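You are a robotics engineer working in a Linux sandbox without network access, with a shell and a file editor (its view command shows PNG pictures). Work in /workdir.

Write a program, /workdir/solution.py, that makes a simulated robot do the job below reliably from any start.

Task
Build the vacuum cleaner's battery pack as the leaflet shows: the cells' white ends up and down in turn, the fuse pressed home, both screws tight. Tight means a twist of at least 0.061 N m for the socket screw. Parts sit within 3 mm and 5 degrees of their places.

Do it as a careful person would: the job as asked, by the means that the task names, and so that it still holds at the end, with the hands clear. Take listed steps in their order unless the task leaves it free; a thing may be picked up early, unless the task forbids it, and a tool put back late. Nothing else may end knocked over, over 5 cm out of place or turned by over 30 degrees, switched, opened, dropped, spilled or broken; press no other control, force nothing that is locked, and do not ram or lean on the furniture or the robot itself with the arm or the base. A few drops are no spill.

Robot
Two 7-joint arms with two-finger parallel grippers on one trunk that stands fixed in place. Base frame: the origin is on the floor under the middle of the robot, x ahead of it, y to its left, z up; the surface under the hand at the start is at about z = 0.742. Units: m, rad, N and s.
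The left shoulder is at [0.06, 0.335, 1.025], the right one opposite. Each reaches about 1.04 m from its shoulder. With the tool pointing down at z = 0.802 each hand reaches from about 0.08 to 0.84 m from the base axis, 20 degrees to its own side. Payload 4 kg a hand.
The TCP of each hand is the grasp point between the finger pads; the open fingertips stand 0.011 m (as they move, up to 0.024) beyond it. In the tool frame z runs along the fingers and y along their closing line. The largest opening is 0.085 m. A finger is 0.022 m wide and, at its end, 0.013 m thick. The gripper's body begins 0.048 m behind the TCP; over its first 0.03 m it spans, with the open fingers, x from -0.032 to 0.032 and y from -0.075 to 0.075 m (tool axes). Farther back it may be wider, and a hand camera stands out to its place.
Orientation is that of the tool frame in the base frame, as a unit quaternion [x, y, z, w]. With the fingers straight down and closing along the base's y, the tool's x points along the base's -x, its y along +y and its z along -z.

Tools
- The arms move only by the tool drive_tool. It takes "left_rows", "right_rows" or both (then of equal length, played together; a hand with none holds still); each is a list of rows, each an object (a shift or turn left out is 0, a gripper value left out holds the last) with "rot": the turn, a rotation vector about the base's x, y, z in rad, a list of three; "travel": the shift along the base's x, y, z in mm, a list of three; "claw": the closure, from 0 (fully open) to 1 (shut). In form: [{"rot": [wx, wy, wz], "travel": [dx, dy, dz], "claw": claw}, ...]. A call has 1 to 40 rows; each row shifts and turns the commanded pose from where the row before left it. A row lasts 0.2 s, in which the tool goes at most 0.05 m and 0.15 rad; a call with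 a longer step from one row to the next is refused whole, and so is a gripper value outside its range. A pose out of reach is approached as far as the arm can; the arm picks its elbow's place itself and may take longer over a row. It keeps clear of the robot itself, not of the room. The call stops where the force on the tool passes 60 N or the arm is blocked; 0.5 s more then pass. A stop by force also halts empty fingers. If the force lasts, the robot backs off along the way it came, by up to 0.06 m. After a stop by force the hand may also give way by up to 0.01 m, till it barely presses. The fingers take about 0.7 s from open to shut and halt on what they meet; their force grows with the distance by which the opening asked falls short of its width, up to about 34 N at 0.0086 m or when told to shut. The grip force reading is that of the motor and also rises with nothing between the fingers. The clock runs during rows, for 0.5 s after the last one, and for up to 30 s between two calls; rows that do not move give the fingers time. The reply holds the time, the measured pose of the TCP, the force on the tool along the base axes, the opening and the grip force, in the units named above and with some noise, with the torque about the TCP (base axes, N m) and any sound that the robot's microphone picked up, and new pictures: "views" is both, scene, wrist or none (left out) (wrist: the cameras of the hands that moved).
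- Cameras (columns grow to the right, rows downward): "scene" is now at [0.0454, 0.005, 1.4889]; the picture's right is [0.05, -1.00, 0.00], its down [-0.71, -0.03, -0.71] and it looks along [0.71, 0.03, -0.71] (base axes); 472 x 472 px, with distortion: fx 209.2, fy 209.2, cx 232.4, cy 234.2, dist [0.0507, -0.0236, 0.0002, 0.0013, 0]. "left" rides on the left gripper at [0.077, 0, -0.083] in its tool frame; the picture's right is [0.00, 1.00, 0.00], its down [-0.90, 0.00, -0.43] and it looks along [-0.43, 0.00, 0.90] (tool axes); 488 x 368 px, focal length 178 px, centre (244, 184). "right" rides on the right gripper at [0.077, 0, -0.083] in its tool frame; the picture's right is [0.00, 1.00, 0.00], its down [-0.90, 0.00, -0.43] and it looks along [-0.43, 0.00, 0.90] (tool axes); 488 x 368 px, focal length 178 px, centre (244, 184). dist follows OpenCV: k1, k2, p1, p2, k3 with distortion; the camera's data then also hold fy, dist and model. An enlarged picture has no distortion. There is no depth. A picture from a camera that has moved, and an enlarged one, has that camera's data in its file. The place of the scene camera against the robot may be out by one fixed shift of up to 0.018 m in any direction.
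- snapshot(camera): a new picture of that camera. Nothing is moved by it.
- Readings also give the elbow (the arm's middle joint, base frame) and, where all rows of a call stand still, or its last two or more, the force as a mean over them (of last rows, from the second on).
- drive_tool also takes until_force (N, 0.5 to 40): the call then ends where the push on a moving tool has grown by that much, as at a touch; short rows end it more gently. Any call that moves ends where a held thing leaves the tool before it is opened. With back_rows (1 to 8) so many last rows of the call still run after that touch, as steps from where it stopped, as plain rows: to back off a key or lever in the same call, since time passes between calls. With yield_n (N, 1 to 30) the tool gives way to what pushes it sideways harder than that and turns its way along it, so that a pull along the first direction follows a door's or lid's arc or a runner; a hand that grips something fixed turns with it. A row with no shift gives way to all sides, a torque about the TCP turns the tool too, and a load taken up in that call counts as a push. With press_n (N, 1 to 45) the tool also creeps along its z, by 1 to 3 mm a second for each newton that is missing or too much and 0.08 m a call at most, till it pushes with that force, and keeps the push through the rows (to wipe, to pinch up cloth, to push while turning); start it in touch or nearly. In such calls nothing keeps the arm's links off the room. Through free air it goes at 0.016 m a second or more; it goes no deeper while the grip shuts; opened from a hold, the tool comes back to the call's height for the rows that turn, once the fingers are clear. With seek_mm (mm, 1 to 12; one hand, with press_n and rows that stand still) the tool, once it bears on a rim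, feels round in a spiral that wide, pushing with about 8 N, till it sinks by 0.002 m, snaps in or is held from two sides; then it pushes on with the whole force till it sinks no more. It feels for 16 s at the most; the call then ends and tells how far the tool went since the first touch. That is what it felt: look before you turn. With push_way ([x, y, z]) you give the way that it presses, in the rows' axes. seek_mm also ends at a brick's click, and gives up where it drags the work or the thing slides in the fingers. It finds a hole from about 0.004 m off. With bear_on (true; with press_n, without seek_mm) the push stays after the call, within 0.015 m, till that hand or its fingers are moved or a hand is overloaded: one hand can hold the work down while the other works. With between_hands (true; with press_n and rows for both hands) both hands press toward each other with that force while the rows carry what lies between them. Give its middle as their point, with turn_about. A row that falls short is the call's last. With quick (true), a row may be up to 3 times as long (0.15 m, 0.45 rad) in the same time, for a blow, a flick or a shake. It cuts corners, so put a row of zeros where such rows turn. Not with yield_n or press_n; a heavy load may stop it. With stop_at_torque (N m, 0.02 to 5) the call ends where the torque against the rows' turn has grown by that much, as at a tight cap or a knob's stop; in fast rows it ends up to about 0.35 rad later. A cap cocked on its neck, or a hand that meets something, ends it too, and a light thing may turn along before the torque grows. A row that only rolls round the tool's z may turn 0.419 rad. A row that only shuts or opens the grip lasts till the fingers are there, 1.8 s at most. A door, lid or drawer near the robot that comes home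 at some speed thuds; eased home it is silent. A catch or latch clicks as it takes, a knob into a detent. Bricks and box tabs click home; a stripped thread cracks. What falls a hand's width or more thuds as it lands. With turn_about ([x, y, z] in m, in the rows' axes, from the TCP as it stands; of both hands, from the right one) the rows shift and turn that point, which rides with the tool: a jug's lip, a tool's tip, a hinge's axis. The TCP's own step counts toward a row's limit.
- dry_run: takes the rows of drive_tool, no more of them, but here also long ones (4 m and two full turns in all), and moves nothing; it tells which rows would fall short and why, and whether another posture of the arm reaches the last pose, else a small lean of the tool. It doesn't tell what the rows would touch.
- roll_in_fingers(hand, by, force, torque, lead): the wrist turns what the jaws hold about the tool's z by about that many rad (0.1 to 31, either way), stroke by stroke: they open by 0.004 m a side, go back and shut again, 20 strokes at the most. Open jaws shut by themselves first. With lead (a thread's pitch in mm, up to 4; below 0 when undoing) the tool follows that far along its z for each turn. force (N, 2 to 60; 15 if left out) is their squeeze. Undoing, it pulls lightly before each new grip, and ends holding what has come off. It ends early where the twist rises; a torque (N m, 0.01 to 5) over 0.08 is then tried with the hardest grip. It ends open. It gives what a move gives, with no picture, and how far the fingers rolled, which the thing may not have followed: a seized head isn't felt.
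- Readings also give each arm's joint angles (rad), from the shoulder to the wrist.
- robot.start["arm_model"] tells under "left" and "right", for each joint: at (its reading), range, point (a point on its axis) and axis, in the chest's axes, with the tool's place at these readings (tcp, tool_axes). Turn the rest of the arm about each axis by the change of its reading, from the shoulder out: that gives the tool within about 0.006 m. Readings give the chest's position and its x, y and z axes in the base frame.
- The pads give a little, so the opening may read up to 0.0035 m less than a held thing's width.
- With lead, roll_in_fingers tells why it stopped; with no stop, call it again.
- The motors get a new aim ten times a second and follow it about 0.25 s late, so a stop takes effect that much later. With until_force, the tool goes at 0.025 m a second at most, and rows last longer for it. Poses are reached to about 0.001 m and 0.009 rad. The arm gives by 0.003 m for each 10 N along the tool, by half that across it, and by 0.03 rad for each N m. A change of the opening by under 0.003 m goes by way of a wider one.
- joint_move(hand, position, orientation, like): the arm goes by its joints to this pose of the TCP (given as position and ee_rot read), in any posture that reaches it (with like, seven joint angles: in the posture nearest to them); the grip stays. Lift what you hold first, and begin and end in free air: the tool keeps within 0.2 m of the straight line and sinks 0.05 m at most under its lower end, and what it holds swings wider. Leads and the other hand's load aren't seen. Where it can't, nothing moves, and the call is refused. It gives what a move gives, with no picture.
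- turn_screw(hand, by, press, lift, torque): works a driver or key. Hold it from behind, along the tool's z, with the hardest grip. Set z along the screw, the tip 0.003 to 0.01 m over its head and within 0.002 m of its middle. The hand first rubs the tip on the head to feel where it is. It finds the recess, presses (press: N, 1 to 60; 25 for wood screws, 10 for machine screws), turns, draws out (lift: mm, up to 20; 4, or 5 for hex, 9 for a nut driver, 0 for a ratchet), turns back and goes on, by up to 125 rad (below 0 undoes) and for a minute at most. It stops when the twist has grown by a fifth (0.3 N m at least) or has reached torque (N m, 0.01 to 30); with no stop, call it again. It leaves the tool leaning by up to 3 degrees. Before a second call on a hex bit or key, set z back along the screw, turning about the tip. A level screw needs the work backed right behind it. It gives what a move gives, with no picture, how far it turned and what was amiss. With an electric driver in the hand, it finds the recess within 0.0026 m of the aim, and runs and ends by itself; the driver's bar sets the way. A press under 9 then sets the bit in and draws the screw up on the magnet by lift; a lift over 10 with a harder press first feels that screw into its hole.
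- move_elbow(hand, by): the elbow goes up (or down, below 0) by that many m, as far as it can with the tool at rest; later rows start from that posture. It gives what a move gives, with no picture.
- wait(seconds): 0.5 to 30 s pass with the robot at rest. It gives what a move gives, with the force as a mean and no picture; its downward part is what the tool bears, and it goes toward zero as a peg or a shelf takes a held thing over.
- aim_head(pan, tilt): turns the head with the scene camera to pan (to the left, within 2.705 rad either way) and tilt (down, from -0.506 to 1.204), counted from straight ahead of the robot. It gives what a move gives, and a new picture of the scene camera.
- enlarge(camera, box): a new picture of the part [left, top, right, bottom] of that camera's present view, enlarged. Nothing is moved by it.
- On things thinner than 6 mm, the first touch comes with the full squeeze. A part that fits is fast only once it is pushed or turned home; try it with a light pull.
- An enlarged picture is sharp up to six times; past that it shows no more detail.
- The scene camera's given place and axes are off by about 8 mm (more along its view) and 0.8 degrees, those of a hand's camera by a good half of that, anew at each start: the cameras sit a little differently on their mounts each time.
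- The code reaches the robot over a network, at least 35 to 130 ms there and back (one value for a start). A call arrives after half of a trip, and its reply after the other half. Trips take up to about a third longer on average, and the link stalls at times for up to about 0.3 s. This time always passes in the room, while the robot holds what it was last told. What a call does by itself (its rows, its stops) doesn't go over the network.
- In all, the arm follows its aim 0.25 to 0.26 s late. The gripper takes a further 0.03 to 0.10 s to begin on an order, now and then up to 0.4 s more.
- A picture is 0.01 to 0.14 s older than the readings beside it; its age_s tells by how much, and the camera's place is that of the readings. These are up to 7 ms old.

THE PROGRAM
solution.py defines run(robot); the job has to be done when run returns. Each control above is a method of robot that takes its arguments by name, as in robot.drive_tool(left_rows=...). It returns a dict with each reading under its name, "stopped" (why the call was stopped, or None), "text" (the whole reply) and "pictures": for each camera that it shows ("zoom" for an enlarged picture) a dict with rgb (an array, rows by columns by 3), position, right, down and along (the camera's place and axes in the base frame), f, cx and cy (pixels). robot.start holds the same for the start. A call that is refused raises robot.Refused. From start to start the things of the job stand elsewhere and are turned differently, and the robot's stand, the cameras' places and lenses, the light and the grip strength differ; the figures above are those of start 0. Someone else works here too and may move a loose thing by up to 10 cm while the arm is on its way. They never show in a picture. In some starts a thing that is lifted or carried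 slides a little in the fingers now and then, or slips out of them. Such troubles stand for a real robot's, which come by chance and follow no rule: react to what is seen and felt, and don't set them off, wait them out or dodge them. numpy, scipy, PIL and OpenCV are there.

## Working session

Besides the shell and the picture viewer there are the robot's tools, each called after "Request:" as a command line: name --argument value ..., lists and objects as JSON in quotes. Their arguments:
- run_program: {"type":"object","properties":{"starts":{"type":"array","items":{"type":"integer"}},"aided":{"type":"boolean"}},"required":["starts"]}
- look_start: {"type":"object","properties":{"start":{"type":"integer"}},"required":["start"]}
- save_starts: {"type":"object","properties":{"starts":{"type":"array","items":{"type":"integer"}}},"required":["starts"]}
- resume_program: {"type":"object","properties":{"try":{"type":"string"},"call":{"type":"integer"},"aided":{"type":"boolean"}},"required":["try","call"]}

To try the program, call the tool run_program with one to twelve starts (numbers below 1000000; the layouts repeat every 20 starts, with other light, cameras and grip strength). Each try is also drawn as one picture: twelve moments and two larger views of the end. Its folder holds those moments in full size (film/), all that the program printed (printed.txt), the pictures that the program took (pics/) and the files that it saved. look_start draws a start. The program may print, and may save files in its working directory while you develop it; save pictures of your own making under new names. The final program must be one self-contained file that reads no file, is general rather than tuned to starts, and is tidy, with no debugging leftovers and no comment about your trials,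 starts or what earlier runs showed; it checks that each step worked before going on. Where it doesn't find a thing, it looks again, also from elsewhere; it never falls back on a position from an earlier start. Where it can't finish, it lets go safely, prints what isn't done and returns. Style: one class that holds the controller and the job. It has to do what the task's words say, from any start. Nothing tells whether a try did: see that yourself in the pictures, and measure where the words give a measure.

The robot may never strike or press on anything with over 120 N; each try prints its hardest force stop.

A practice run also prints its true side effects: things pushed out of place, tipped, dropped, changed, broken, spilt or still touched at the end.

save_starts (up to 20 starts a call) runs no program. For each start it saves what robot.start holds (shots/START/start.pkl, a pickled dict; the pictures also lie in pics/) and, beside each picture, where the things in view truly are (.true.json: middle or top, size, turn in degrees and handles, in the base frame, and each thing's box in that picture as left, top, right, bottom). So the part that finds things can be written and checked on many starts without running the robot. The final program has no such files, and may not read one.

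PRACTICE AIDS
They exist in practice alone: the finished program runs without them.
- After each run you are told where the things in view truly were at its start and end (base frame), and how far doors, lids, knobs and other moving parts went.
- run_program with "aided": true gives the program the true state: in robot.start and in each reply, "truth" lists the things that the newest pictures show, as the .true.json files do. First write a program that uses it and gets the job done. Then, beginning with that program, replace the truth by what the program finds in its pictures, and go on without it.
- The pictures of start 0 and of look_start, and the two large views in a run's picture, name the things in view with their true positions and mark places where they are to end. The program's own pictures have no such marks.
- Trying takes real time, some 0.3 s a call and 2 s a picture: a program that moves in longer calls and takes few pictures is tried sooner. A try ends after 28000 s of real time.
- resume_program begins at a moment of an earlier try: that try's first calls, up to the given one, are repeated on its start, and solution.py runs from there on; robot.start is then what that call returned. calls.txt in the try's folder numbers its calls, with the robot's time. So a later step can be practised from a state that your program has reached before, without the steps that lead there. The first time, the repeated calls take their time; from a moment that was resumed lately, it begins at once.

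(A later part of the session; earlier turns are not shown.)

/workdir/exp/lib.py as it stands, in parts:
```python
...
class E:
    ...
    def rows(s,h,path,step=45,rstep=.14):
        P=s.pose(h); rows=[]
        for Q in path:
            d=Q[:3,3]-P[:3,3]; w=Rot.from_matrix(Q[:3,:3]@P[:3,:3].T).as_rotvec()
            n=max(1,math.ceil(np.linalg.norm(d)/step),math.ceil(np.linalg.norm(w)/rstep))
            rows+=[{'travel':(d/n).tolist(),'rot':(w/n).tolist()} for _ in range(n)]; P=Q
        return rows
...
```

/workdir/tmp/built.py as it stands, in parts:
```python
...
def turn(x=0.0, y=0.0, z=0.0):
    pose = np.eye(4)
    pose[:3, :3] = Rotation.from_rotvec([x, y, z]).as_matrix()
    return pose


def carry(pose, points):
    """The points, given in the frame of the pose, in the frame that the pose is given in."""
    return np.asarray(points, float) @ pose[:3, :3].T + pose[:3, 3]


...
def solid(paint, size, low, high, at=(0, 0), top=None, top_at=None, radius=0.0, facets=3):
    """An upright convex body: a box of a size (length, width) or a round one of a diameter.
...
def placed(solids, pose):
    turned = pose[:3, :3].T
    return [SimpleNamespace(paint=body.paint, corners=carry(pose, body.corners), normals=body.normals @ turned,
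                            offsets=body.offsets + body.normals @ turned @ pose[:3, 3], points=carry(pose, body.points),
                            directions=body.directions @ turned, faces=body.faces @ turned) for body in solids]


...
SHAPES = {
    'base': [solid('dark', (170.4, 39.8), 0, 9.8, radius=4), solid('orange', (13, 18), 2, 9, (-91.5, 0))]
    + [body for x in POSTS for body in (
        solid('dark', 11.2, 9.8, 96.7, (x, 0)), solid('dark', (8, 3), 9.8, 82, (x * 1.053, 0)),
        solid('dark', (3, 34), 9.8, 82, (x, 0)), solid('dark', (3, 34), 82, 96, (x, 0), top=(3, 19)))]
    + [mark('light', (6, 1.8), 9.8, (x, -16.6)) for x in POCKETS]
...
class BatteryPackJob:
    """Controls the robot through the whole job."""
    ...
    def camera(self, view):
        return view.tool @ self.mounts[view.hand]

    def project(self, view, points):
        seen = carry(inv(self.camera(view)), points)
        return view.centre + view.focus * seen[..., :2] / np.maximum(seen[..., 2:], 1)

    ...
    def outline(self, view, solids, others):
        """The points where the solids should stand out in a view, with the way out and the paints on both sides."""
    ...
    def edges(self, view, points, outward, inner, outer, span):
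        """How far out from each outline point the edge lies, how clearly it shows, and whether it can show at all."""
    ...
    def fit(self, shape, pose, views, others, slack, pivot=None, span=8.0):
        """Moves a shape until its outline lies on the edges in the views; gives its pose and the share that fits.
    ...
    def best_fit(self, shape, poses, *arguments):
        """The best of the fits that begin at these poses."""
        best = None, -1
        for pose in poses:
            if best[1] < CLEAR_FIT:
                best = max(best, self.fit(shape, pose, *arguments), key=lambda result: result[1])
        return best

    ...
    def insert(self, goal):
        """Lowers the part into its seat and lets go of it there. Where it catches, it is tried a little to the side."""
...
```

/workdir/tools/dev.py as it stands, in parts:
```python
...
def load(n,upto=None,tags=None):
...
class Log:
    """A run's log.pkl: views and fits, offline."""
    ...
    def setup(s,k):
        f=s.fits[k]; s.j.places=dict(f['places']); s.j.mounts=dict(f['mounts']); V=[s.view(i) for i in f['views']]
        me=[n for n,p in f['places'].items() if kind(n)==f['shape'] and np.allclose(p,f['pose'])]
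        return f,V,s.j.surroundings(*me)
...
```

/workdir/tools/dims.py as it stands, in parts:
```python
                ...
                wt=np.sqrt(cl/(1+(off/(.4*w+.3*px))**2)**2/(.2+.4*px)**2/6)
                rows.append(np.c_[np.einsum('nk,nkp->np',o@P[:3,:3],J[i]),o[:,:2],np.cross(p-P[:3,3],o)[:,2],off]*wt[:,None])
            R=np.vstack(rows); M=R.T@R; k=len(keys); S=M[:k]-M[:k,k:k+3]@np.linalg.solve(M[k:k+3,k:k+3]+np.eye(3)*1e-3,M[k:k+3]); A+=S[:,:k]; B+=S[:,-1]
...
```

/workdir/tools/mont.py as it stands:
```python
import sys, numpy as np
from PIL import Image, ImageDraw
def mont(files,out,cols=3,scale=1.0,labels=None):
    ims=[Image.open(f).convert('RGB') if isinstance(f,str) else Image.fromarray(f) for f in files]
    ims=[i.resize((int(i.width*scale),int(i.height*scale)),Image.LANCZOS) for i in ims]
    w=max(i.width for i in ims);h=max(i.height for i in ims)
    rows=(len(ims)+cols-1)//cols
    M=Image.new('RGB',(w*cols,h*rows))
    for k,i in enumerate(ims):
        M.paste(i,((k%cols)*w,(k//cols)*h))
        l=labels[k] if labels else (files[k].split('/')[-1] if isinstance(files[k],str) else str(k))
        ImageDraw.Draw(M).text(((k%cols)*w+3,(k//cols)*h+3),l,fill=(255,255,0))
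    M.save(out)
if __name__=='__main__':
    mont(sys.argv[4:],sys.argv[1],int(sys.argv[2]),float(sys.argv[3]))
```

View /workdir/tmp/a.png

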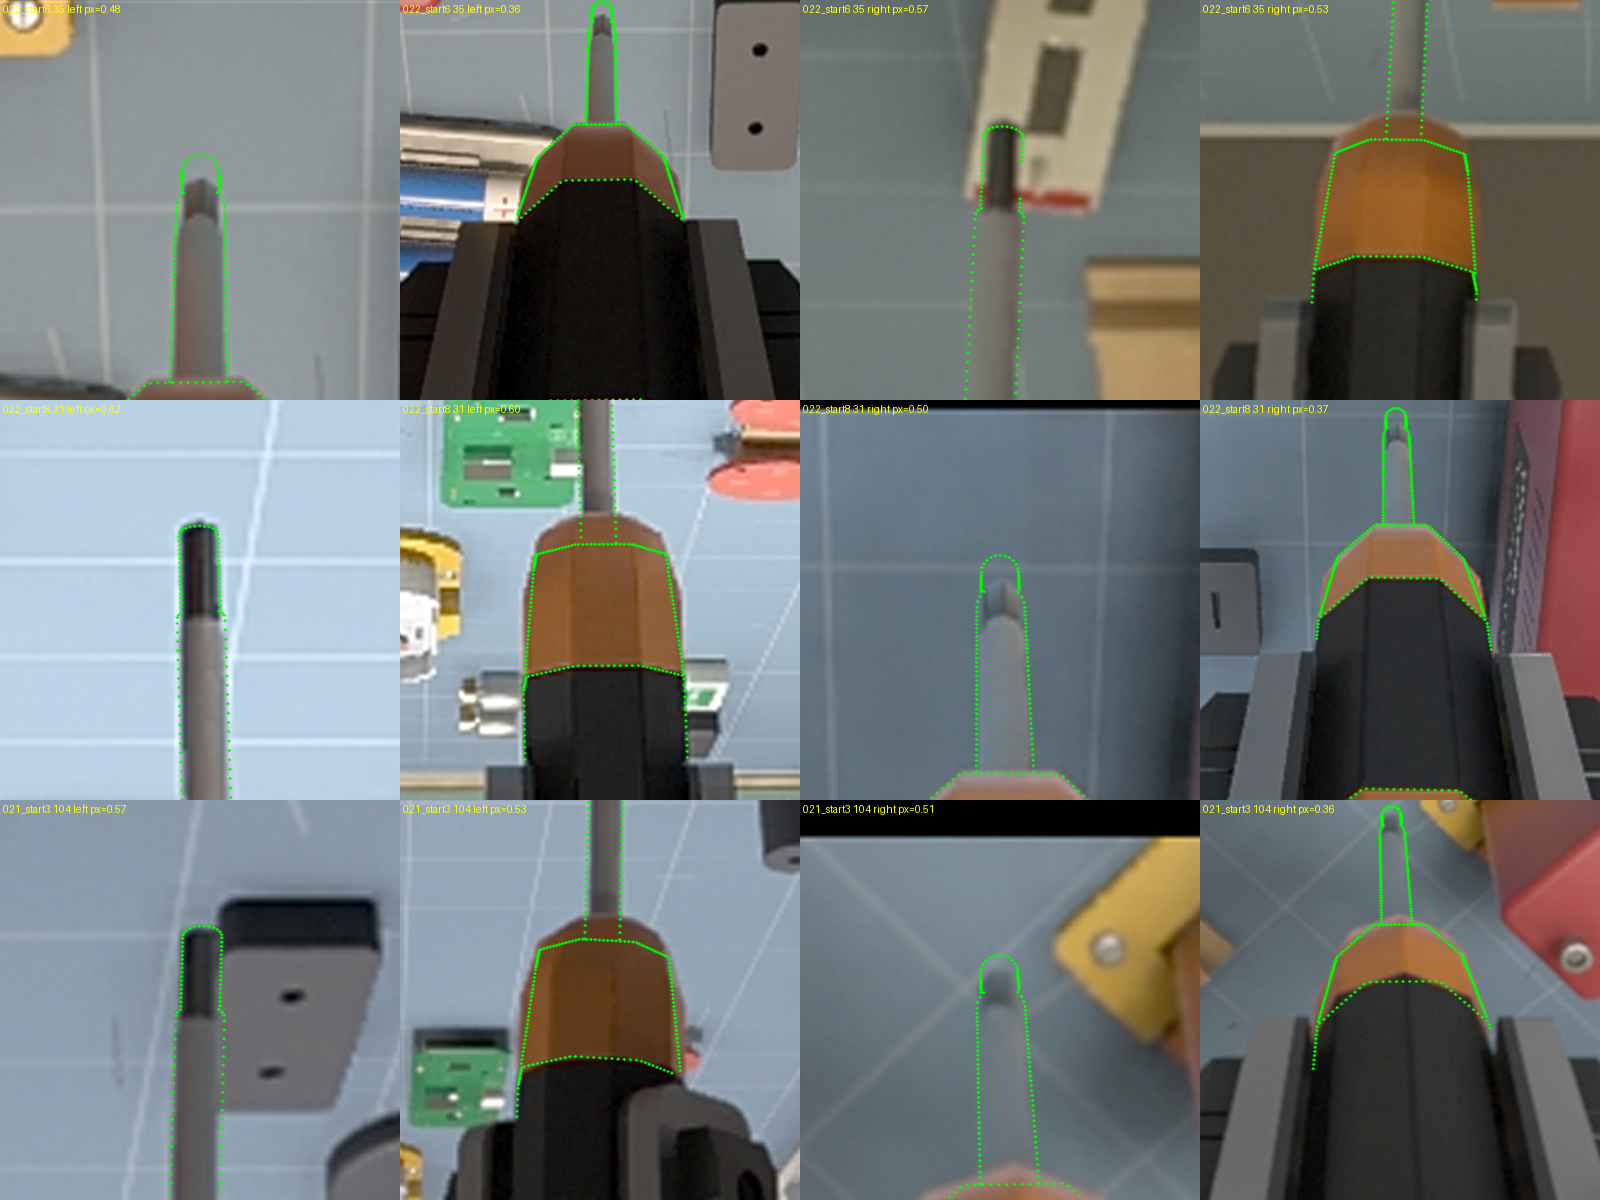

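```bash
cd /workdir; cat > tmp/u8.py <<'E'
import sys; sys.path.insert(0,'/workdir/tools')
from dev import *
import dev
from scipy.spatial import cKDTree
data=[]
for run in sorted(glob.glob('/workdir/runs/02[12]_start*')):
    g=Log(os.path.basename(run)); seen=set(); n=0
    for k,f in enumerate(g.fits):
        if f['shape']=='driver' and f['who']=='measure_hold' and tuple(f['views']) not in seen and f['q']>.5 and n<3:
            seen.add(tuple(f['views'])); n+=1
            f,V,O=g.setup(k)
            for v in V: v.paints={a:p.astype(np.float16) for a,p in v.paints.items()}
            data.append(dict(run=os.path.basename(run),k=k,f=f,V=V,O=O,mounts=dict(g.j.mounts)))
    del g
print(len(data)); pickle.dump(data,open('/workdir/tmp/drv.pkl','wb'))
for d in data:
    t=[x for x in d['f']['truth'] if x['name']=='hex screwdriver']; print(d['run'],d['k'],t[0] if t and d is data[0] else len(t))
E
timeout 500 python tmp/u8.py
```

```text
20
021_start11 143 {'name': 'hex screwdriver', 'centre': [0.458, 0.181, 0.937], 'size': [0.025, 0.025, 0.145], 'yaw': -66.0, 'tilt': 1, 'foot_top_z': [0.864, 1.01]}
021_start11 150 2
021_start11 157 2
021_start3 104 2
021_start3 111 2
021_start3 118 2
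021_start6 137 2
021_start6 144 2
021_start6 151 2
021_start9 122 2
021_start9 129 2
021_start9 136 2
022_start11 28 2
022_start11 35 2
022_start3 28 2
022_start3 35 2
022_start6 28 2
022_start6 35 2
022_start8 24 2
022_start8 31 2
```

```bash
cd /workdir; cat > tmp/u9.py <<'E'
import sys; sys.path.insert(0,'/workdir/tools')
from dev import *
from scipy.spatial import cKDTree
data=pickle.load(open('/workdir/tmp/drv.pkl','rb'))
import dev
_s=dev.sample
dev.sample=lambda i,p:_s(i.astype(np.float32) if i.dtype==np.float16 else i,p)
j=BatteryPackJob(SimpleNamespace(start={}))
par=dict(z0=62.5,d0=13,z1=66,d1=19.5,z1b=74,d1b=22.5,z2=84.5,D2=23,z3=123.5,D=23,z4=138,D4=23,dt=15,s=5,b=4.2,zb=10)
def make(z0,d0,z1,d1,z1b,d1b,z2,D2,z3,D,z4,D4,dt,s,b,zb):
    return [solid('dark',D2,z2,z3,top=D,facets=1),solid('orange',d0,z0,z1,top=d1,facets=1),solid('orange',d1,z1,z1b,top=d1b,facets=1),solid('orange',d1b,z1b,z2,top=D2,facets=1),
      solid('orange',D,z3,z4,top=D4,facets=1),solid('orange',D4,z4,145,top=dt,facets=1),solid('metal',s,zb,z0),solid('dark',b,0,zb)]
keys=[k for k in par if k not in('z1b',)]
for d in data:
    d['P']=d['f']['result']
    if d['run'] in('021_start3','021_start9'):
        j.mounts=d['mounts']; SHAPES['driver']=make(**par)
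        d['P']=j.best_fit('driver',[d['P']@turn(z=a) for a in(0,.13,.26,.39,-.13,-.26)],d['V'],d['O'],[3,.3,6,.02,.1,.2],d['f']['pivot'],3)[0]
for it,w in enumerate((4,3,2,1.5,1,1)):
    SHAPES['driver']=make(**par); p0=np.vstack([b.points for b in SHAPES['driver']]); J=[]
    for k in keys:
        for e in(1e-4,-1e-4):
            p1=np.vstack([b.points for b in make(**dict(par,**{k:par[k]+e}))])
            if len(p1)==len(p0): break
        J.append((p1-p0)/e)
    J=np.stack(J,-1); tree=cKDTree(p0); A=np.eye(len(keys))*3.; B=np.zeros(len(keys)); Q=[]
    for d in data:
        j.mounts=d['mounts']; P,q=j.fit('driver',d['P'],d['V'],d['O'],[3,1,6,.03,.1,.2],d['f']['pivot'],span=4); d['P']=P; Q.append(q); rows=[]
        for v in d['V']:
            p,o,a,b=j.outline(v,placed(SHAPES['driver'],P),v.hands)
            off,cl,_,px=j.edges(v,p,o,a,b,w); loc=carry(inv(P),p); i=tree.query(loc)[1]
            cl=cl*np.where(loc[:,2]<10,4,1)
            wt=np.sqrt(cl/(1+(off/(.4*w+.3*px))**2)**2/(.2+.4*px)**2/6)
            rows.append(np.c_[np.einsum('nk,nkp->np',o@P[:3,:3],J[i]),o,np.cross(p-P[:3,3],o),off]*wt[:,None])
        R=np.vstack(rows); M=R.T@R; k=len(keys); S=M[:k]-M[:k,k:k+6]@np.linalg.solve(M[k:k+6,k:k+6]+np.eye(6)*1e-3,M[k:k+6]); A+=S[:,:k]; B+=S[:,-1]
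    for k,x in zip(keys,np.linalg.solve(A,B)): par[k]+=x
    print({k:round(float(v),1) for k,v in par.items()},'q',np.round([min(Q),np.median(Q)],2),flush=True)
ims=[];lab=[]
for d in data:
    t=[x for x in d['f']['truth'] if x['name']=='hex screwdriver'][0]; P=d['P']; P0=d['f']['result']
    print(d['run'],d['k'],'tip moved',(P-P0)[:3,3]@d['f']['pivot'][:3,:3],'mid err',carry(P,[0,0,72.5])-np.array(t['centre'])*1000+[0,0,742],'tilt',round(np.degrees(np.arccos(P[2,2])),1),round(np.degrees(np.arccos(P0[2,2])),1),t['tilt'])
for d in [data[i] for i in(17,19,3)]:
    j.mounts=d['mounts']; P=d['P']
    for v in d['V']:
        for z,r in ((8,22),(100,55)):
            c=j.project(v,carry(P,[0,0,z])); e=norm(carry(P,[0,0,z])-j.camera(v)[:3,3]); s=200/(r*v.focus/e)
            M=np.array([[s,0,200-c[0]*s],[0,s,200-c[1]*s]]); im=cv2.warpAffine((255*(v.rgb/255.)**.7).astype(np.uint8),M,(400,400),flags=cv2.INTER_CUBIC)
            p,o,a_,b=j.outline(v,placed(SHAPES['driver'],P),v.hands)
            for q in j.project(v,p)*s+M[:,2]: cv2.circle(im,tuple(np.round(q*16).astype(int)),14,(0,255,0),-1,cv2.LINE_AA,4)
            ims.append(im); lab.append(d['run'])
mont(ims,"/workdir/tmp/a.png",4,1,lab)
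E
timeout 560 python tmp/u9.py
```

```text
{'z0': 61.6, 'd0': 13.5, 'z1': 65.1, 'd1': 18.8, 'z1b': 74.0, 'd1b': 23.1, 'z2': 84.6, 'D2': 23.0, 'z3': 125.3, 'D': 23.0, 'z4': 138.1, 'D4': 23.5, 'dt': 15.3, 's': 4.7, 'b': 3.4, 'zb': 10.4} q [0.61 0.65]
{'z0': 61.3, 'd0': 13.6, 'z1': 64.4, 'd1': 18.6, 'z1b': 74.0, 'd1b': 23.3, 'z2': 84.3, 'D2': 22.8, 'z3': 125.9, 'D': 23.1, 'z4': 138.2, 'D4': 23.6, 'dt': 15.0, 's': 4.7, 'b': 3.4, 'zb': 10.8} q [0.68 0.76]
{'z0': 61.2, 'd0': 13.4, 'z1': 63.8, 'd1': 18.5, 'z1b': 74.0, 'd1b': 23.4, 'z2': 84.2, 'D2': 22.8, 'z3': 125.8, 'D': 23.0, 'z4': 138.2, 'D4': 23.5, 'dt': 14.7, 's': 4.7, 'b': 3.4, 'zb': 11.0} q [0.69 0.78]
{'z0': 61.0, 'd0': 13.1, 'z1': 63.3, 'd1': 18.4, 'z1b': 74.0, 'd1b': 23.3, 'z2': 84.1, 'D2': 22.9, 'z3': 125.7, 'D': 23.0, 'z4': 138.2, 'D4': 23.4, 'dt': 14.5, 's': 4.7, 'b': 3.5, 'zb': 11.2} q [0.7  0.79]
{'z0': 60.9, 'd0': 12.9, 'z1': 63.1, 'd1': 18.4, 'z1b': 74.0, 'd1b': 23.3, 'z2': 84.1, 'D2': 22.9, 'z3': 125.7, 'D': 23.0, 'z4': 138.3, 'D4': 23.3, 'dt': 14.3, 's': 4.7, 'b': 3.5, 'zb': 11.3} q [0.7  0.79]
{'z0': 60.8, 'd0': 12.7, 'z1': 62.9, 'd1': 18.3, 'z1b': 74.0, 'd1b': 23.3, 'z2': 84.0, 'D2': 22.9, 'z3': 125.6, 'D': 23.0, 'z4': 138.3, 'D4': 23.2, 'dt': 14.1, 's': 4.7, 'b': 3.5, 'zb': 11.3} q [0.69 0.79]
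021_start11 143 tip moved [-0.48 -0.06 -0.06] mid err [-0.01  0.45 -0.02] tilt 1.4 1.8 1
021_start11 150 tip moved [-0.45 -0.14 -0.  ] mid err [-0.04  0.05  0.12] tilt 0.5 0.2 1
021_start11 157 tip moved [-0.54 -0.15 -0.03] mid err [ 0.23 -0.09 -0.42] tilt 0.3 0.1 0
021_start3 104 tip moved [-0.88 -0.26 -0.33] mid err [-0.46 -1.1   0.61] tilt 3.4 3.8 3
021_start3 111 tip moved [-1.06 -0.45 -0.31] mid err [ 0.09 -1.04  0.22] tilt 2.0 1.5 2
021_start3 118 tip moved [-1.04 -0.43 -0.28] mid err [-0.18 -1.5   0.11] tilt 2.5 2.3 3
021_start6 137 tip moved [-2.3  -0.09 -0.17] mid err [ 0.36 -0.97 -0.22] tilt 4.7 5.9 5
021_start6 144 tip moved [-2.32 -0.12 -0.15] mid err [ 0.48 -0.59 -0.04] tilt 1.8 0.7 2
021_start6 151 tip moved [-2.4  -0.1  -0.14] mid err [-0.1  -0.25 -0.31] tilt 1.3 0.2 1
021_start9 122 tip moved [ 0.43 -0.05 -1.7 ] mid err [-0.38  0.47  0.42] tilt 36.0 35.1 36
021_start9 129 tip moved [-1.68 -0.07 -0.28] mid err [0.01 0.49 0.83] tilt 1.4 0.4 1
021_start9 136 tip moved [-1.8  -0.11 -0.29] mid err [-0.27  0.55  0.32] tilt 0.7 0.3 1
022_start11 28 tip moved [-0.19  0.1   0.05] mid err [-0.61  0.2   0.32] tilt 1.6 1.8 1
022_start11 35 tip moved [0.12 0.2  0.06] mid err [-0.1  -0.4  -0.09] tilt 0.3 0.3 0
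022_start3 28 tip moved [-0.86 -0.31 -0.42] mid err [-0.1  -1.18  0.89] tilt 3.0 3.1 3
022_start3 35 tip moved [-2.42  0.11 -0.09] mid err [ 0.01 -1.21  0.44] tilt 0.3 1.2 0
022_start6 28 tip moved [-2.03 -0.29 -0.18] mid err [-0.01 -0.02  0.22] tilt 6.1 7.1 6
022_start6 35 tip moved [-2.25 -0.15 -0.26] mid err [-0.18 -0.64 -0.05] tilt 0.8 0.8 1
022_start8 24 tip moved [-2.26  0.32 -0.29] mid err [ 0.61 -1.11  0.14] tilt 2.0 2.3 2
022_start8 31 tip moved [-2.21  0.17 -0.11] mid err [ 0.55 -1.03  0.05] tilt 1.0 0.4 1
```

View /workdir/tmp/a.png

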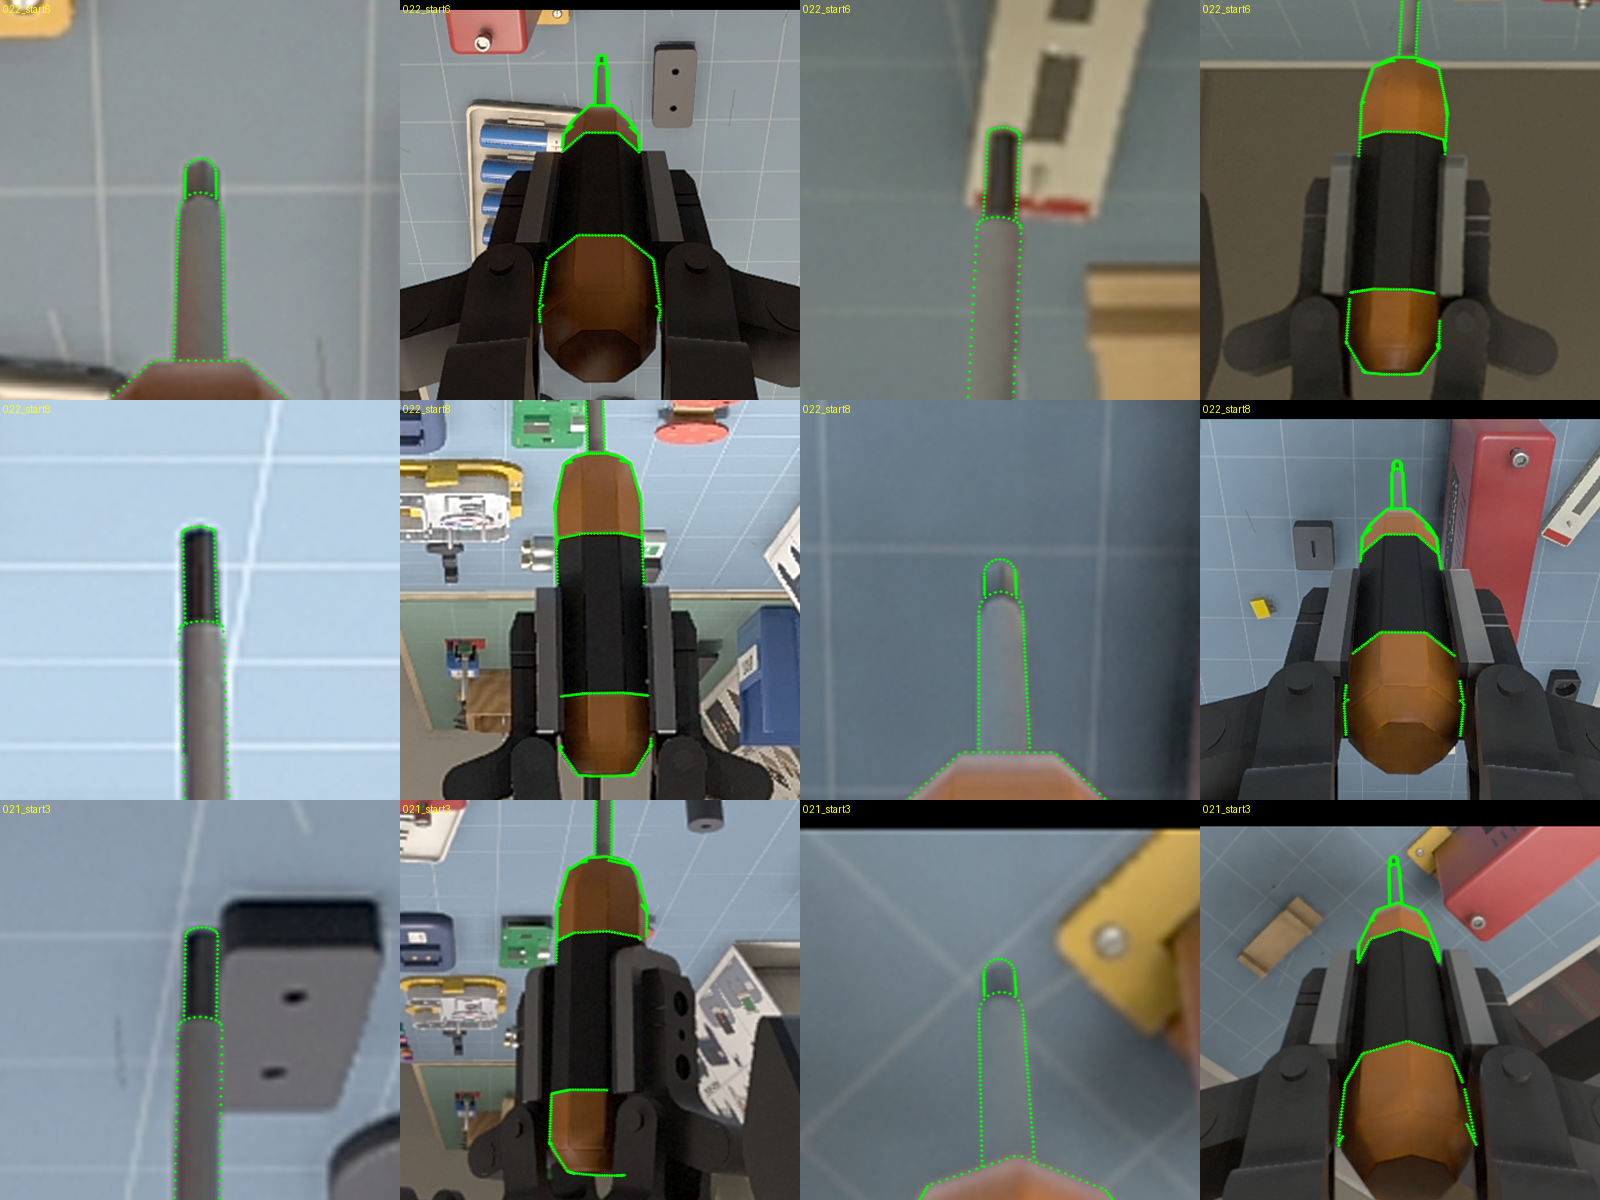

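```bash
cd /workdir; ls runs/021_start11 runs/020_start1; grep -h -A12 -i 'side effect' runs/021_start11/*.txt | head -30; echo; for r in runs/020_start*; do echo $r; grep -h 'DROP\|SETBACK\|skip' $r/printed.txt $r/log.txt | sort -u -k3 | cut -d']' -f2- | cut -c1-130; done; grep -H 'SETBACK' runs/019*/log.txt runs/021*/log.txt runs/022*/log.txt | cut -c1-170
```

```text
runs/020_start1:
calls.txt
film
film.png
log.pkl
log.txt
pics
printed.txt
solution.py

runs/021_start11:
calls.txt
film
film.png
log.pkl
log.txt
pics
printed.txt
solution.py

runs/020_start1
 DROP lean 0.78 h 180 cell 1 ['[  9.2 -61.6   9. ] tilt 90 yaw -18.0']
 DROP lean 0.78 h 35 cell 3 ['[ -0.6 -71.9   9. ] tilt 90 yaw 162.0', '[ -51.6 -124.9    9. ] tilt 90 yaw 159.0']
 DROP flat h 180 cell 5 ['[ 6.5 13.7  9. ] tilt 90 yaw 180.0']
 DROP flat h 35 cell 2 ['[-18.9 -65.7   9. ] tilt 90 yaw -179.0', '[34.1  4.3  9. ] tilt 90 yaw -1.0']
 DROP lean 0.78 h 180 cell 4 ['[  -3.6 -139.5    9. ] tilt 90 yaw 178.0']
 DROP lean 0.78 h 35 cell 6 ['[  24.3 -193.1    9. ] tilt 90 yaw 164.0', '[-18.7 -74.1   9. ] tilt 90 yaw -32.0']
 DROP high screw 1 ['[14.3  3.1  3. ] tilt 82 yaw -29.0']
 DROP high fuse ['[19.  38.5  2. ] tilt 90 yaw -100.0']
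 DROP high screw 2 ['[-21.    7.2   3. ] tilt 83 yaw -113.0']
 SETBACK upper carrier stopped in row 13 (left hand): the held thing left the tool; the commanded pose is now the measured one
 DROP high lower carrier ['[-10.3   1.7  16. ] tilt 171 yaw -33.0']
 skip board
 DROP high hood ['[-32.5 -54.   29. ] tilt 86 yaw -16.0']
 DROP high driver ['[ 7.8 -5.1 12. ] tilt 90 yaw 117.0']
runs/020_start17
 DROP lean 0.78 h 180 cell 1 ['[-45.5 -13.9   9. ] tilt 90 yaw 159.0']
 DROP lean 0.78 h 35 cell 3 ['[ -1.2 -38.6  32. ] tilt 0 yaw -161.0']
 DROP flat h 180 cell 5 ['[  0.2 -14.5   9. ] tilt 90 yaw 177.0']
 DROP flat h 35 cell 2 ['[0.5 4.  9. ] tilt 90 yaw -179.0']
 DROP lean 0.78 h 180 cell 4 ['[-76.7 -30.2   9. ] tilt 90 yaw 157.0', '[-65.7 -55.2   9. ] tilt 90 yaw -28.0', '[ 9.3 -1.2 32. ] 
 DROP lean 0.78 h 35 cell 6 ['[ 21.6 -31.2  13. ] tilt 82 yaw 18.0']
 DROP high screw 1 ['[7.1 8.2 3. ] tilt 82 yaw 137.0']
 DROP high fuse ['[ 1.3 21.3  9. ] tilt 90 yaw 102.0']
 DROP high screw 2 ['[-0.3 -0.2 10. ] tilt 0 yaw -15.0']
 DROP high upper carrier ['[-5.7 -5.3  8. ] tilt 150 yaw 147.0']
 DROP high lower carrier ['[ 3.7 53.4  6. ] tilt 180 yaw 76.0']
 DROP high board ['[-11.    2.5   5. ] tilt 0 yaw -20.0']
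 DROP high hood ['[24.7 59.3 20. ] tilt 90 yaw 5.0']
 DROP high driver ['[-60.3 -30.2  12. ] tilt 90 yaw 146.0']
runs/020_start3
 DROP lean 0.78 h 180 cell 1 ['[ 65.4 -15.2   9. ] tilt 90 yaw 2.0']
 DROP lean 0.78 h 35 cell 3 ['[115.3  97.3   9. ] tilt 90 yaw 155.0']
 DROP flat h 180 cell 5 ['[10.5 17.3  9. ] tilt 90 yaw 173.0']
 DROP flat h 35 cell 2 ['[2.2 8.2 9. ] tilt 90 yaw 179.0']
 DROP lean 0.78 h 180 cell 4 ['[ 19.9 -63.9   9. ] tilt 90 yaw -13.0']
 DROP lean 0.78 h 35 cell 6 ['[ 26.6 -67.9   9. ] tilt 90 yaw -13.0', '[  4.6 -42.9   9. ] tilt 90 yaw 166.0']
 SETBACK screw 1 the screw 1 is not where it was
 SETBACK fuse the fuse is not where it was
 DROP high screw 2 ['[ 48.6 -47.    3. ] tilt 83 yaw -82.0', '[-0.4 -0.  10. ] tilt 0 yaw 71.0']
 DROP high upper carrier ['[7.6 0.9 8. ] tilt 150 yaw -25.0']
 DROP high lower carrier ['[-1.2  2.  12. ] tilt 90 yaw 173.0']
 DROP high board ['[-9.6 -1.1  5. ] tilt 0 yaw 5.0']
 DROP high hood ['[-16.4  85.4  22. ] tilt 93 yaw 22.0']
 DROP high driver ['[-232.5 -138.8   12. ] tilt 90 yaw 23.0']
runs/020_start5
 DROP flat h 180 cell 1 ['[ 3.3 16.1 32. ] tilt 0 yaw 171.0']
 DROP flat h 35 cell 3 ['[0.5 6.8 9. ] tilt 90 yaw 180.0']
 DROP lean 0.78 h 180 cell 5 ['[  -2.2 -209.4    9. ] tilt 90 yaw 179.0']
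 DROP lean 0.78 h 35 cell 2 ['[53.3  2.1  9. ] tilt 90 yaw -174.0']
 DROP flat h 180 cell 4 ['[  0.6 -18.9   9. ] tilt 90 yaw -177.0']
 DROP flat h 35 cell 6 ['[-25.8 -62.5   9. ] tilt 90 yaw 4.0', '[17.2 17.5  9. ] tilt 90 yaw -175.0']
 SETBACK screw 1 the fingers do not get around the screw 1
 DROP high fuse ['[-2.2  1.   2. ] tilt 90 yaw -103.0']
 DROP high screw 2 ['[ -5.4 -10.3   3. ] tilt 82 yaw 179.0']
 DROP high upper carrier ['[21.8 11.2  8. ] tilt 150 yaw -62.0']
 DROP high lower carrier ['[10.  33.2 11. ] tilt 175 yaw 80.0']
 DROP high board ['[ 8.  -3.4  5. ] tilt 0 yaw 152.0']
 DROP high hood ['[-5.  21.2 45. ] tilt 0 yaw -9.0']
 DROP high driver ['[-17.2 -24.   12. ] tilt 90 yaw 142.0']
runs/021_start11/log.txt:[460 t=739 r=993] SETBACK the fuse is not where it was
runs/021_start11/log.txt:[731 t=1548 r=3095] SETBACK the screw 1 does not get tight
runs/021_start3/log.txt:[689 t=1475 r=3038] SETBACK the screw 1 does not get tight
runs/021_start3/log.txt:[831 t=1882 r=3853] SETBACK the screw 2 does not get tight
runs/021_start3/log.txt:[967 t=2181 r=4262] SETBACK the screw 2 does not get tight
runs/021_start3/log.txt:[1089 t=2457 r=4628] SETBACK the screw 2 does not get tight
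runs/021_start3/log.txt:[1214 t=2737 r=4993] SETBACK the screw 2 does not get tight
runs/021_start3/log.txt:[1340 t=3019 r=5368] SETBACK the screw 2 does not get tight
runs/021_start3/log.txt:[1458 t=3304 r=5751] SETBACK the screw 2 does not get tight
runs/021_start6/log.txt:[805 t=1760 r=3811] SETBACK the screw 2 does not get tight
runs/021_start9/log.txt:[746 t=1332 r=2395] SETBACK the driver has slipped out of the left hand
runs/021_start9/log.txt:[815 t=1452 r=2544] SETBACK(recover) the driver is nowhere to be seen
runs/021_start9/log.txt:[890 t=1584 r=2703] SETBACK(recover) the driver is nowhere to be seen
runs/021_start9/log.txt:[959 t=1707 r=2850] SETBACK(recover) the driver is nowhere to be seen
runs/021_start9/log.txt:[1022 t=1820 r=2981] SETBACK(recover) the driver is nowhere to be seen
runs/021_start9/log.txt:[1097 t=1953 r=3137] SETBACK(recover) the driver is nowhere to be seen
runs/022_start8/log.txt:[45 t=144 r=326] SETBACK the hood has slipped out of the left hand
```

```bash
cd /workdir; cat > tmp/stats.py <<'E'
import sys,glob,re,collections,numpy as np
P=collections.defaultdict(list); Q=collections.defaultdict(list)
for f in sorted(sum([glob.glob(f'/workdir/runs/{a}*/log.txt') for a in sys.argv[1:]],[])):
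    step=None; last=None
    for l in open(f):
        m=re.search(r'STEP (\w+) ([a-z ]+)',l)
        if m: step=m[2].strip()
        m=re.search(r'\]   press (\S+)',l)
        if m: P[step].append(float(m[1]))
        m=re.search(r'^\[(\d+) .*fit \d+ (\w+) ([a-z ]+) q=(\S+)',l)
        if m:
            key=(m[2],m[3])
            if last==(m[1],key) and m[2]!='check_pack': Q[key][-1]=max(Q[key][-1],float(m[4]))
            else: Q[key].append(float(m[4]))
            last=(m[1],key)
for k,v in P.items(): print('press',k,v)
for k,v in sorted(Q.items()): print(k,len(v),'low',sorted(v)[:6],'median',round(np.median(v),2))
E
python tmp/stats.py 021 022; grep -n -B3 -A14 'SETBACK the fuse' runs/021_start11/log.txt | cut -c1-170; ls runs/020_start17/pics | tail -20
```

```text
press lower carrier [0.09, 0.11, -0.01, 0.21]
press upper carrier [-0.1, -0.7, -0.33, -0.23]
press board [-0.33, 0.06, -0.76, -0.55]
press fuse [-0.32, -0.35, -0.22, -0.55]
press hood [0.51, 0.72, 0.61, 0.45, 0.37, 0.82, 0.83, 0.56]
('check_pack', 'board') 5 low [0.85, 0.86, 0.87, 0.88, 0.91] median 0.87
('check_pack', 'cell') 84 low [0.63, 0.67, 0.68, 0.69, 0.7, 0.71] median 0.88
('check_pack', 'fuse') 5 low [0.0, 0.88, 0.9, 0.98, 0.98] median 0.9
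('check_pack', 'hood') 8 low [0.84, 0.85, 0.87, 0.89, 0.9, 0.91] median 0.9
('check_pack', 'lower carrier') 4 low [0.6, 0.66, 0.73, 0.76] median 0.7
('check_pack', 'screw') 50 low [0.0, 0.0, 0.0, 0.0, 0.0, 0.09] median 0.82
('check_pack', 'upper carrier') 4 low [0.73, 0.92, 0.92, 0.92] median 0.92
('find_base', 'base') 8 low [0.76, 0.77, 0.78, 0.79, 0.79, 0.8] median 0.79
('find_base', 'jig') 8 low [0.77, 0.78, 0.79, 0.82, 0.84, 0.84] median 0.83
('measure_hold', 'board') 5 low [0.87, 0.9, 0.9, 0.9, 0.92] median 0.9
('measure_hold', 'cell') 48 low [0.73, 0.74, 0.77, 0.81, 0.81, 0.82] median 0.87
('measure_hold', 'driver') 118 low [0.61, 0.61, 0.62, 0.62, 0.62, 0.62] median 0.67
('measure_hold', 'fuse') 8 low [0.73, 0.78, 0.81, 0.83, 0.85, 0.89] median 0.84
('measure_hold', 'hood') 8 low [0.86, 0.87, 0.88, 0.88, 0.88, 0.9] median 0.88
('measure_hold', 'lower carrier') 4 low [0.61, 0.61, 0.67, 0.68] median 0.64
('measure_hold', 'screw') 16 low [0.55, 0.57, 0.57, 0.57, 0.58, 0.6] median 0.64
('measure_hold', 'upper carrier') 6 low [0.76, 0.8, 0.83, 0.84, 0.87, 0.92] median 0.84
('pick', 'board') 5 low [0.78, 0.9, 0.93, 0.96, 0.96] median 0.93
('pick', 'cell') 24 low [0.63, 0.66, 0.71, 0.71, 0.72, 0.72] median 0.78
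('pick', 'driver') 17 low [0.47, 0.52, 0.6, 0.62, 0.65, 0.67] median 0.68
('pick', 'fuse') 6 low [0.05, 0.87, 0.92, 0.95, 0.96, 0.98] median 0.94
('pick', 'hood') 11 low [0.83, 0.83, 0.85, 0.88, 0.9, 0.92] median 0.92
('pick', 'lower carrier') 4 low [0.73, 0.74, 0.79, 0.83] median 0.76
('pick', 'screw') 16 low [0.77, 0.77, 0.81, 0.82, 0.84, 0.84] median 0.86
('pick', 'upper carrier') 4 low [0.74, 0.88, 0.89, 0.95] median 0.88
196-[456 t=725 r=981] ASIDE fuse
197-[456 t=725 r=982]   plan fuse 10.61 left 56 left 56 ()
198-[460 t=739 r=993]   fit 106 pick fuse q=0.05 d [ 1.9 -1.  -0. ] [-0.   0.  -0.1] err [ 10.2 -83.7   0.5] foot 0.1 tilt 90.0/90
199:[460 t=739 r=993] SETBACK the fuse is not where it was
200-[460 t=739 r=993] RECOVER ('fuse', 'left', 56)
201-[470 t=754 r=1009]   fit 107 check_pack board q=0.85 d [-0.1  0.2 -0.1] [ 0.2 -0.1 -0. ] err [0.2 1.  0.1] foot 0.2 tilt 0.2/0
202-[477 t=769 r=1024]   find fuse [0.85, 0.89, 0.53, 0.54] [453.8 243.1   2.5] err [0.3 0.5 0.5] foot 0.1 tilt 90.0/90
203-[477 t=769 r=1024] STEP install fuse
204-[477 t=769 r=1025]   plan fuse 49.54 left 2 right 59 ()
205-[481 t=780 r=1035]   fit 108 pick fuse q=0.98 d [ 0.2 -0.4  0. ] [ 0.   0.  -0.5] err [0.4 0.1 0.5] foot 0.1 tilt 90.0/90
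206-[492 t=790 r=1045]   grip fuse left 18.7 [1.0, 0.4, 0.6]
207-[499 t=800 r=1061]   fit 109 measure_hold fuse q=0.81 d [ 2.1 -0.1 -0. ] [ 0.  -3.4  0.1] err [ 0.1  0.2 -0.1] foot 1.3 tilt 44.0/47
208-[499 t=800 r=1061]   fit 110 measure_hold fuse q=0.33 d [-1.   0.  -1.1] [ 0.  -2.9 -0.3] err [ 0.3 -5.8 -0.9] foot 0.5 tilt 44.5/47
209-[499 t=800 r=1061]   fit 111 measure_hold fuse q=0.79 d [ 2.5 -0.1  5. ] [0.6 0.3 0.4] err [ 0.   0.9 -0.2] foot 1.5 tilt 47.7/47
210-[499 t=800 r=1061]   fit 112 measure_hold fuse q=0.47 d [ 2.2 -0.1 -1.5] [0.3 1.1 0.2] err [ 0.   4.5 -3.5] foot -1.7 tilt 48.5/47
211-[499 t=800 r=1061]   fit 113 measure_hold fuse q=0.81 d [ 7.  -0.1  0.2] [ 0.  -3.3 -0.1] err [0.1 0.1 0. ] foot 1.4 tilt 44.1/47
212-[499 t=800 r=1061]   fit 114 measure_hold fuse q=0.26 d [-1.2  0.2 -2.5] [-0.8  0.7 -0.4] err [ 0.7 -9.9 -5.5] foot -3.8 tilt 48.0/47
213-[499 t=800 r=1061]   fit 115 measure_hold fuse q=0.24 d [-0.5  0.1 -2.5] [-0.6  4.5 -0. ] err [  0.6 -13.2 -11.7] foot -9.5 tilt 51.9/47
292_left.json
292_left.png
293_right.json
293_right.png
297_zoom.json
297_zoom.png
308_scene.json
308_scene.png
309_left.json
309_left.png
310_right.json
310_right.png
315_zoom.json
315_zoom.png
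329_scene.json
329_scene.png
330_left.json
330_left.png
331_right.json
331_right.png
```

```bash
cd /workdir; grep -H -B4 'check_pack fuse q=0.0' runs/02[12]*/log.txt | cut -c1-200; grep -H 'check_pack screw q=0.[0-5]' runs/02[12]*/log.txt | cut -c1-170 | head -8; python - <<'E'
import sys; sys.path.insert(0,'/workdir/tools')
import cv2,glob,json,numpy as np
from mont import mont
ims=[];lab=[]
for r in ('020_start17','020_start3','020_start1'):
    fs=sorted(glob.glob(f'/workdir/runs/{r}/pics/*_left.png')+glob.glob(f'/workdir/runs/{r}/pics/*_right.png'))[-8:]
    for f in fs[::1]:
        ims.append(cv2.imread(f)[...,::-1].copy()); lab.append(f.split('runs/')[1])
mont(ims[:16],'/workdir/tmp/a.png',4,1,lab[:16])
E
```

```text
runs/022_start8/log.txt-[43 t=138 r=320]   grip hood left 39.6 [-0.3, -0.1, -0.3]
runs/022_start8/log.txt-[45 t=144 r=326]   EXC drive_tool drive the hood has slipped out of the left hand
runs/022_start8/log.txt-[45 t=144 r=326] SETBACK the hood has slipped out of the left hand
runs/022_start8/log.txt-[45 t=144 r=326] RECOVER ('hood', 'left', 1)
runs/022_start8/log.txt:[55 t=158 r=342]   fit 4 check_pack fuse q=0.00 d [ 0.  0. -0.] [ 0. -0. -0.] err [14.6 29.2  0.5] foot 0.1 tilt 90.0/90
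runs/021_start11/log.txt:[756 t=1592 r=3153]   fit 199 check_pack screw q=0.52 d [-0.9  0.   0.1] [ 0. -0. -0.] err [-0.6 -0.2  2.4] foot 2.8 tilt 0.2/0
runs/021_start3/log.txt:[713 t=1513 r=3086]   fit 167 check_pack screw q=0.50 d [-1.2 -0.2 -0. ] [ 0.  -0.   0.1] err [-1.  -1.7  2.6] foot 3.0 tilt 0.3/0
runs/021_start3/log.txt:[867 t=1939 r=3933]   fit 249 check_pack screw q=0.35 d [ 1.5 -0.9  0. ] [-0.  0. -0.] err [ 42.5 -42.6  69.6] foot 65.0 tilt 0.3/90
runs/021_start3/log.txt:[867 t=1939 r=3933]   fit 250 check_pack screw q=0.23 d [ 1.3  1.1 -0. ] [-0. -0. -0.] err [148.4 -82.6  79.1] foot 74.5 tilt 0.3/90
runs/021_start3/log.txt:[991 t=2214 r=4312]   fit 308 check_pack screw q=0.34 d [ 1.  -1.2  0.1] [-0.  0. -0.] err [ 42.  -42.9  69.7] foot 65.1 tilt 0.3/90
runs/021_start3/log.txt:[991 t=2214 r=4312]   fit 309 check_pack screw q=0.22 d [ 0.7 -0.7 -0. ] [ 0. -0. -0.] err [147.9 -84.4  79.1] foot 74.5 tilt 0.3/90
runs/021_start3/log.txt:[1114 t=2497 r=4678]   fit 369 check_pack screw q=0.37 d [ 1.4 -1.6 -0.1] [-0.  0.  0.] err [ 42.5 -43.3  69.5] foot 65.0 tilt 0.3/90
runs/021_start3/log.txt:[1114 t=2497 r=4678]   fit 370 check_pack screw q=0.23 d [1.3 0.5 0. ] [ 0. -0. -0.] err [148.5 -83.2  79.1] foot 74.5 tilt 0.3/90
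```

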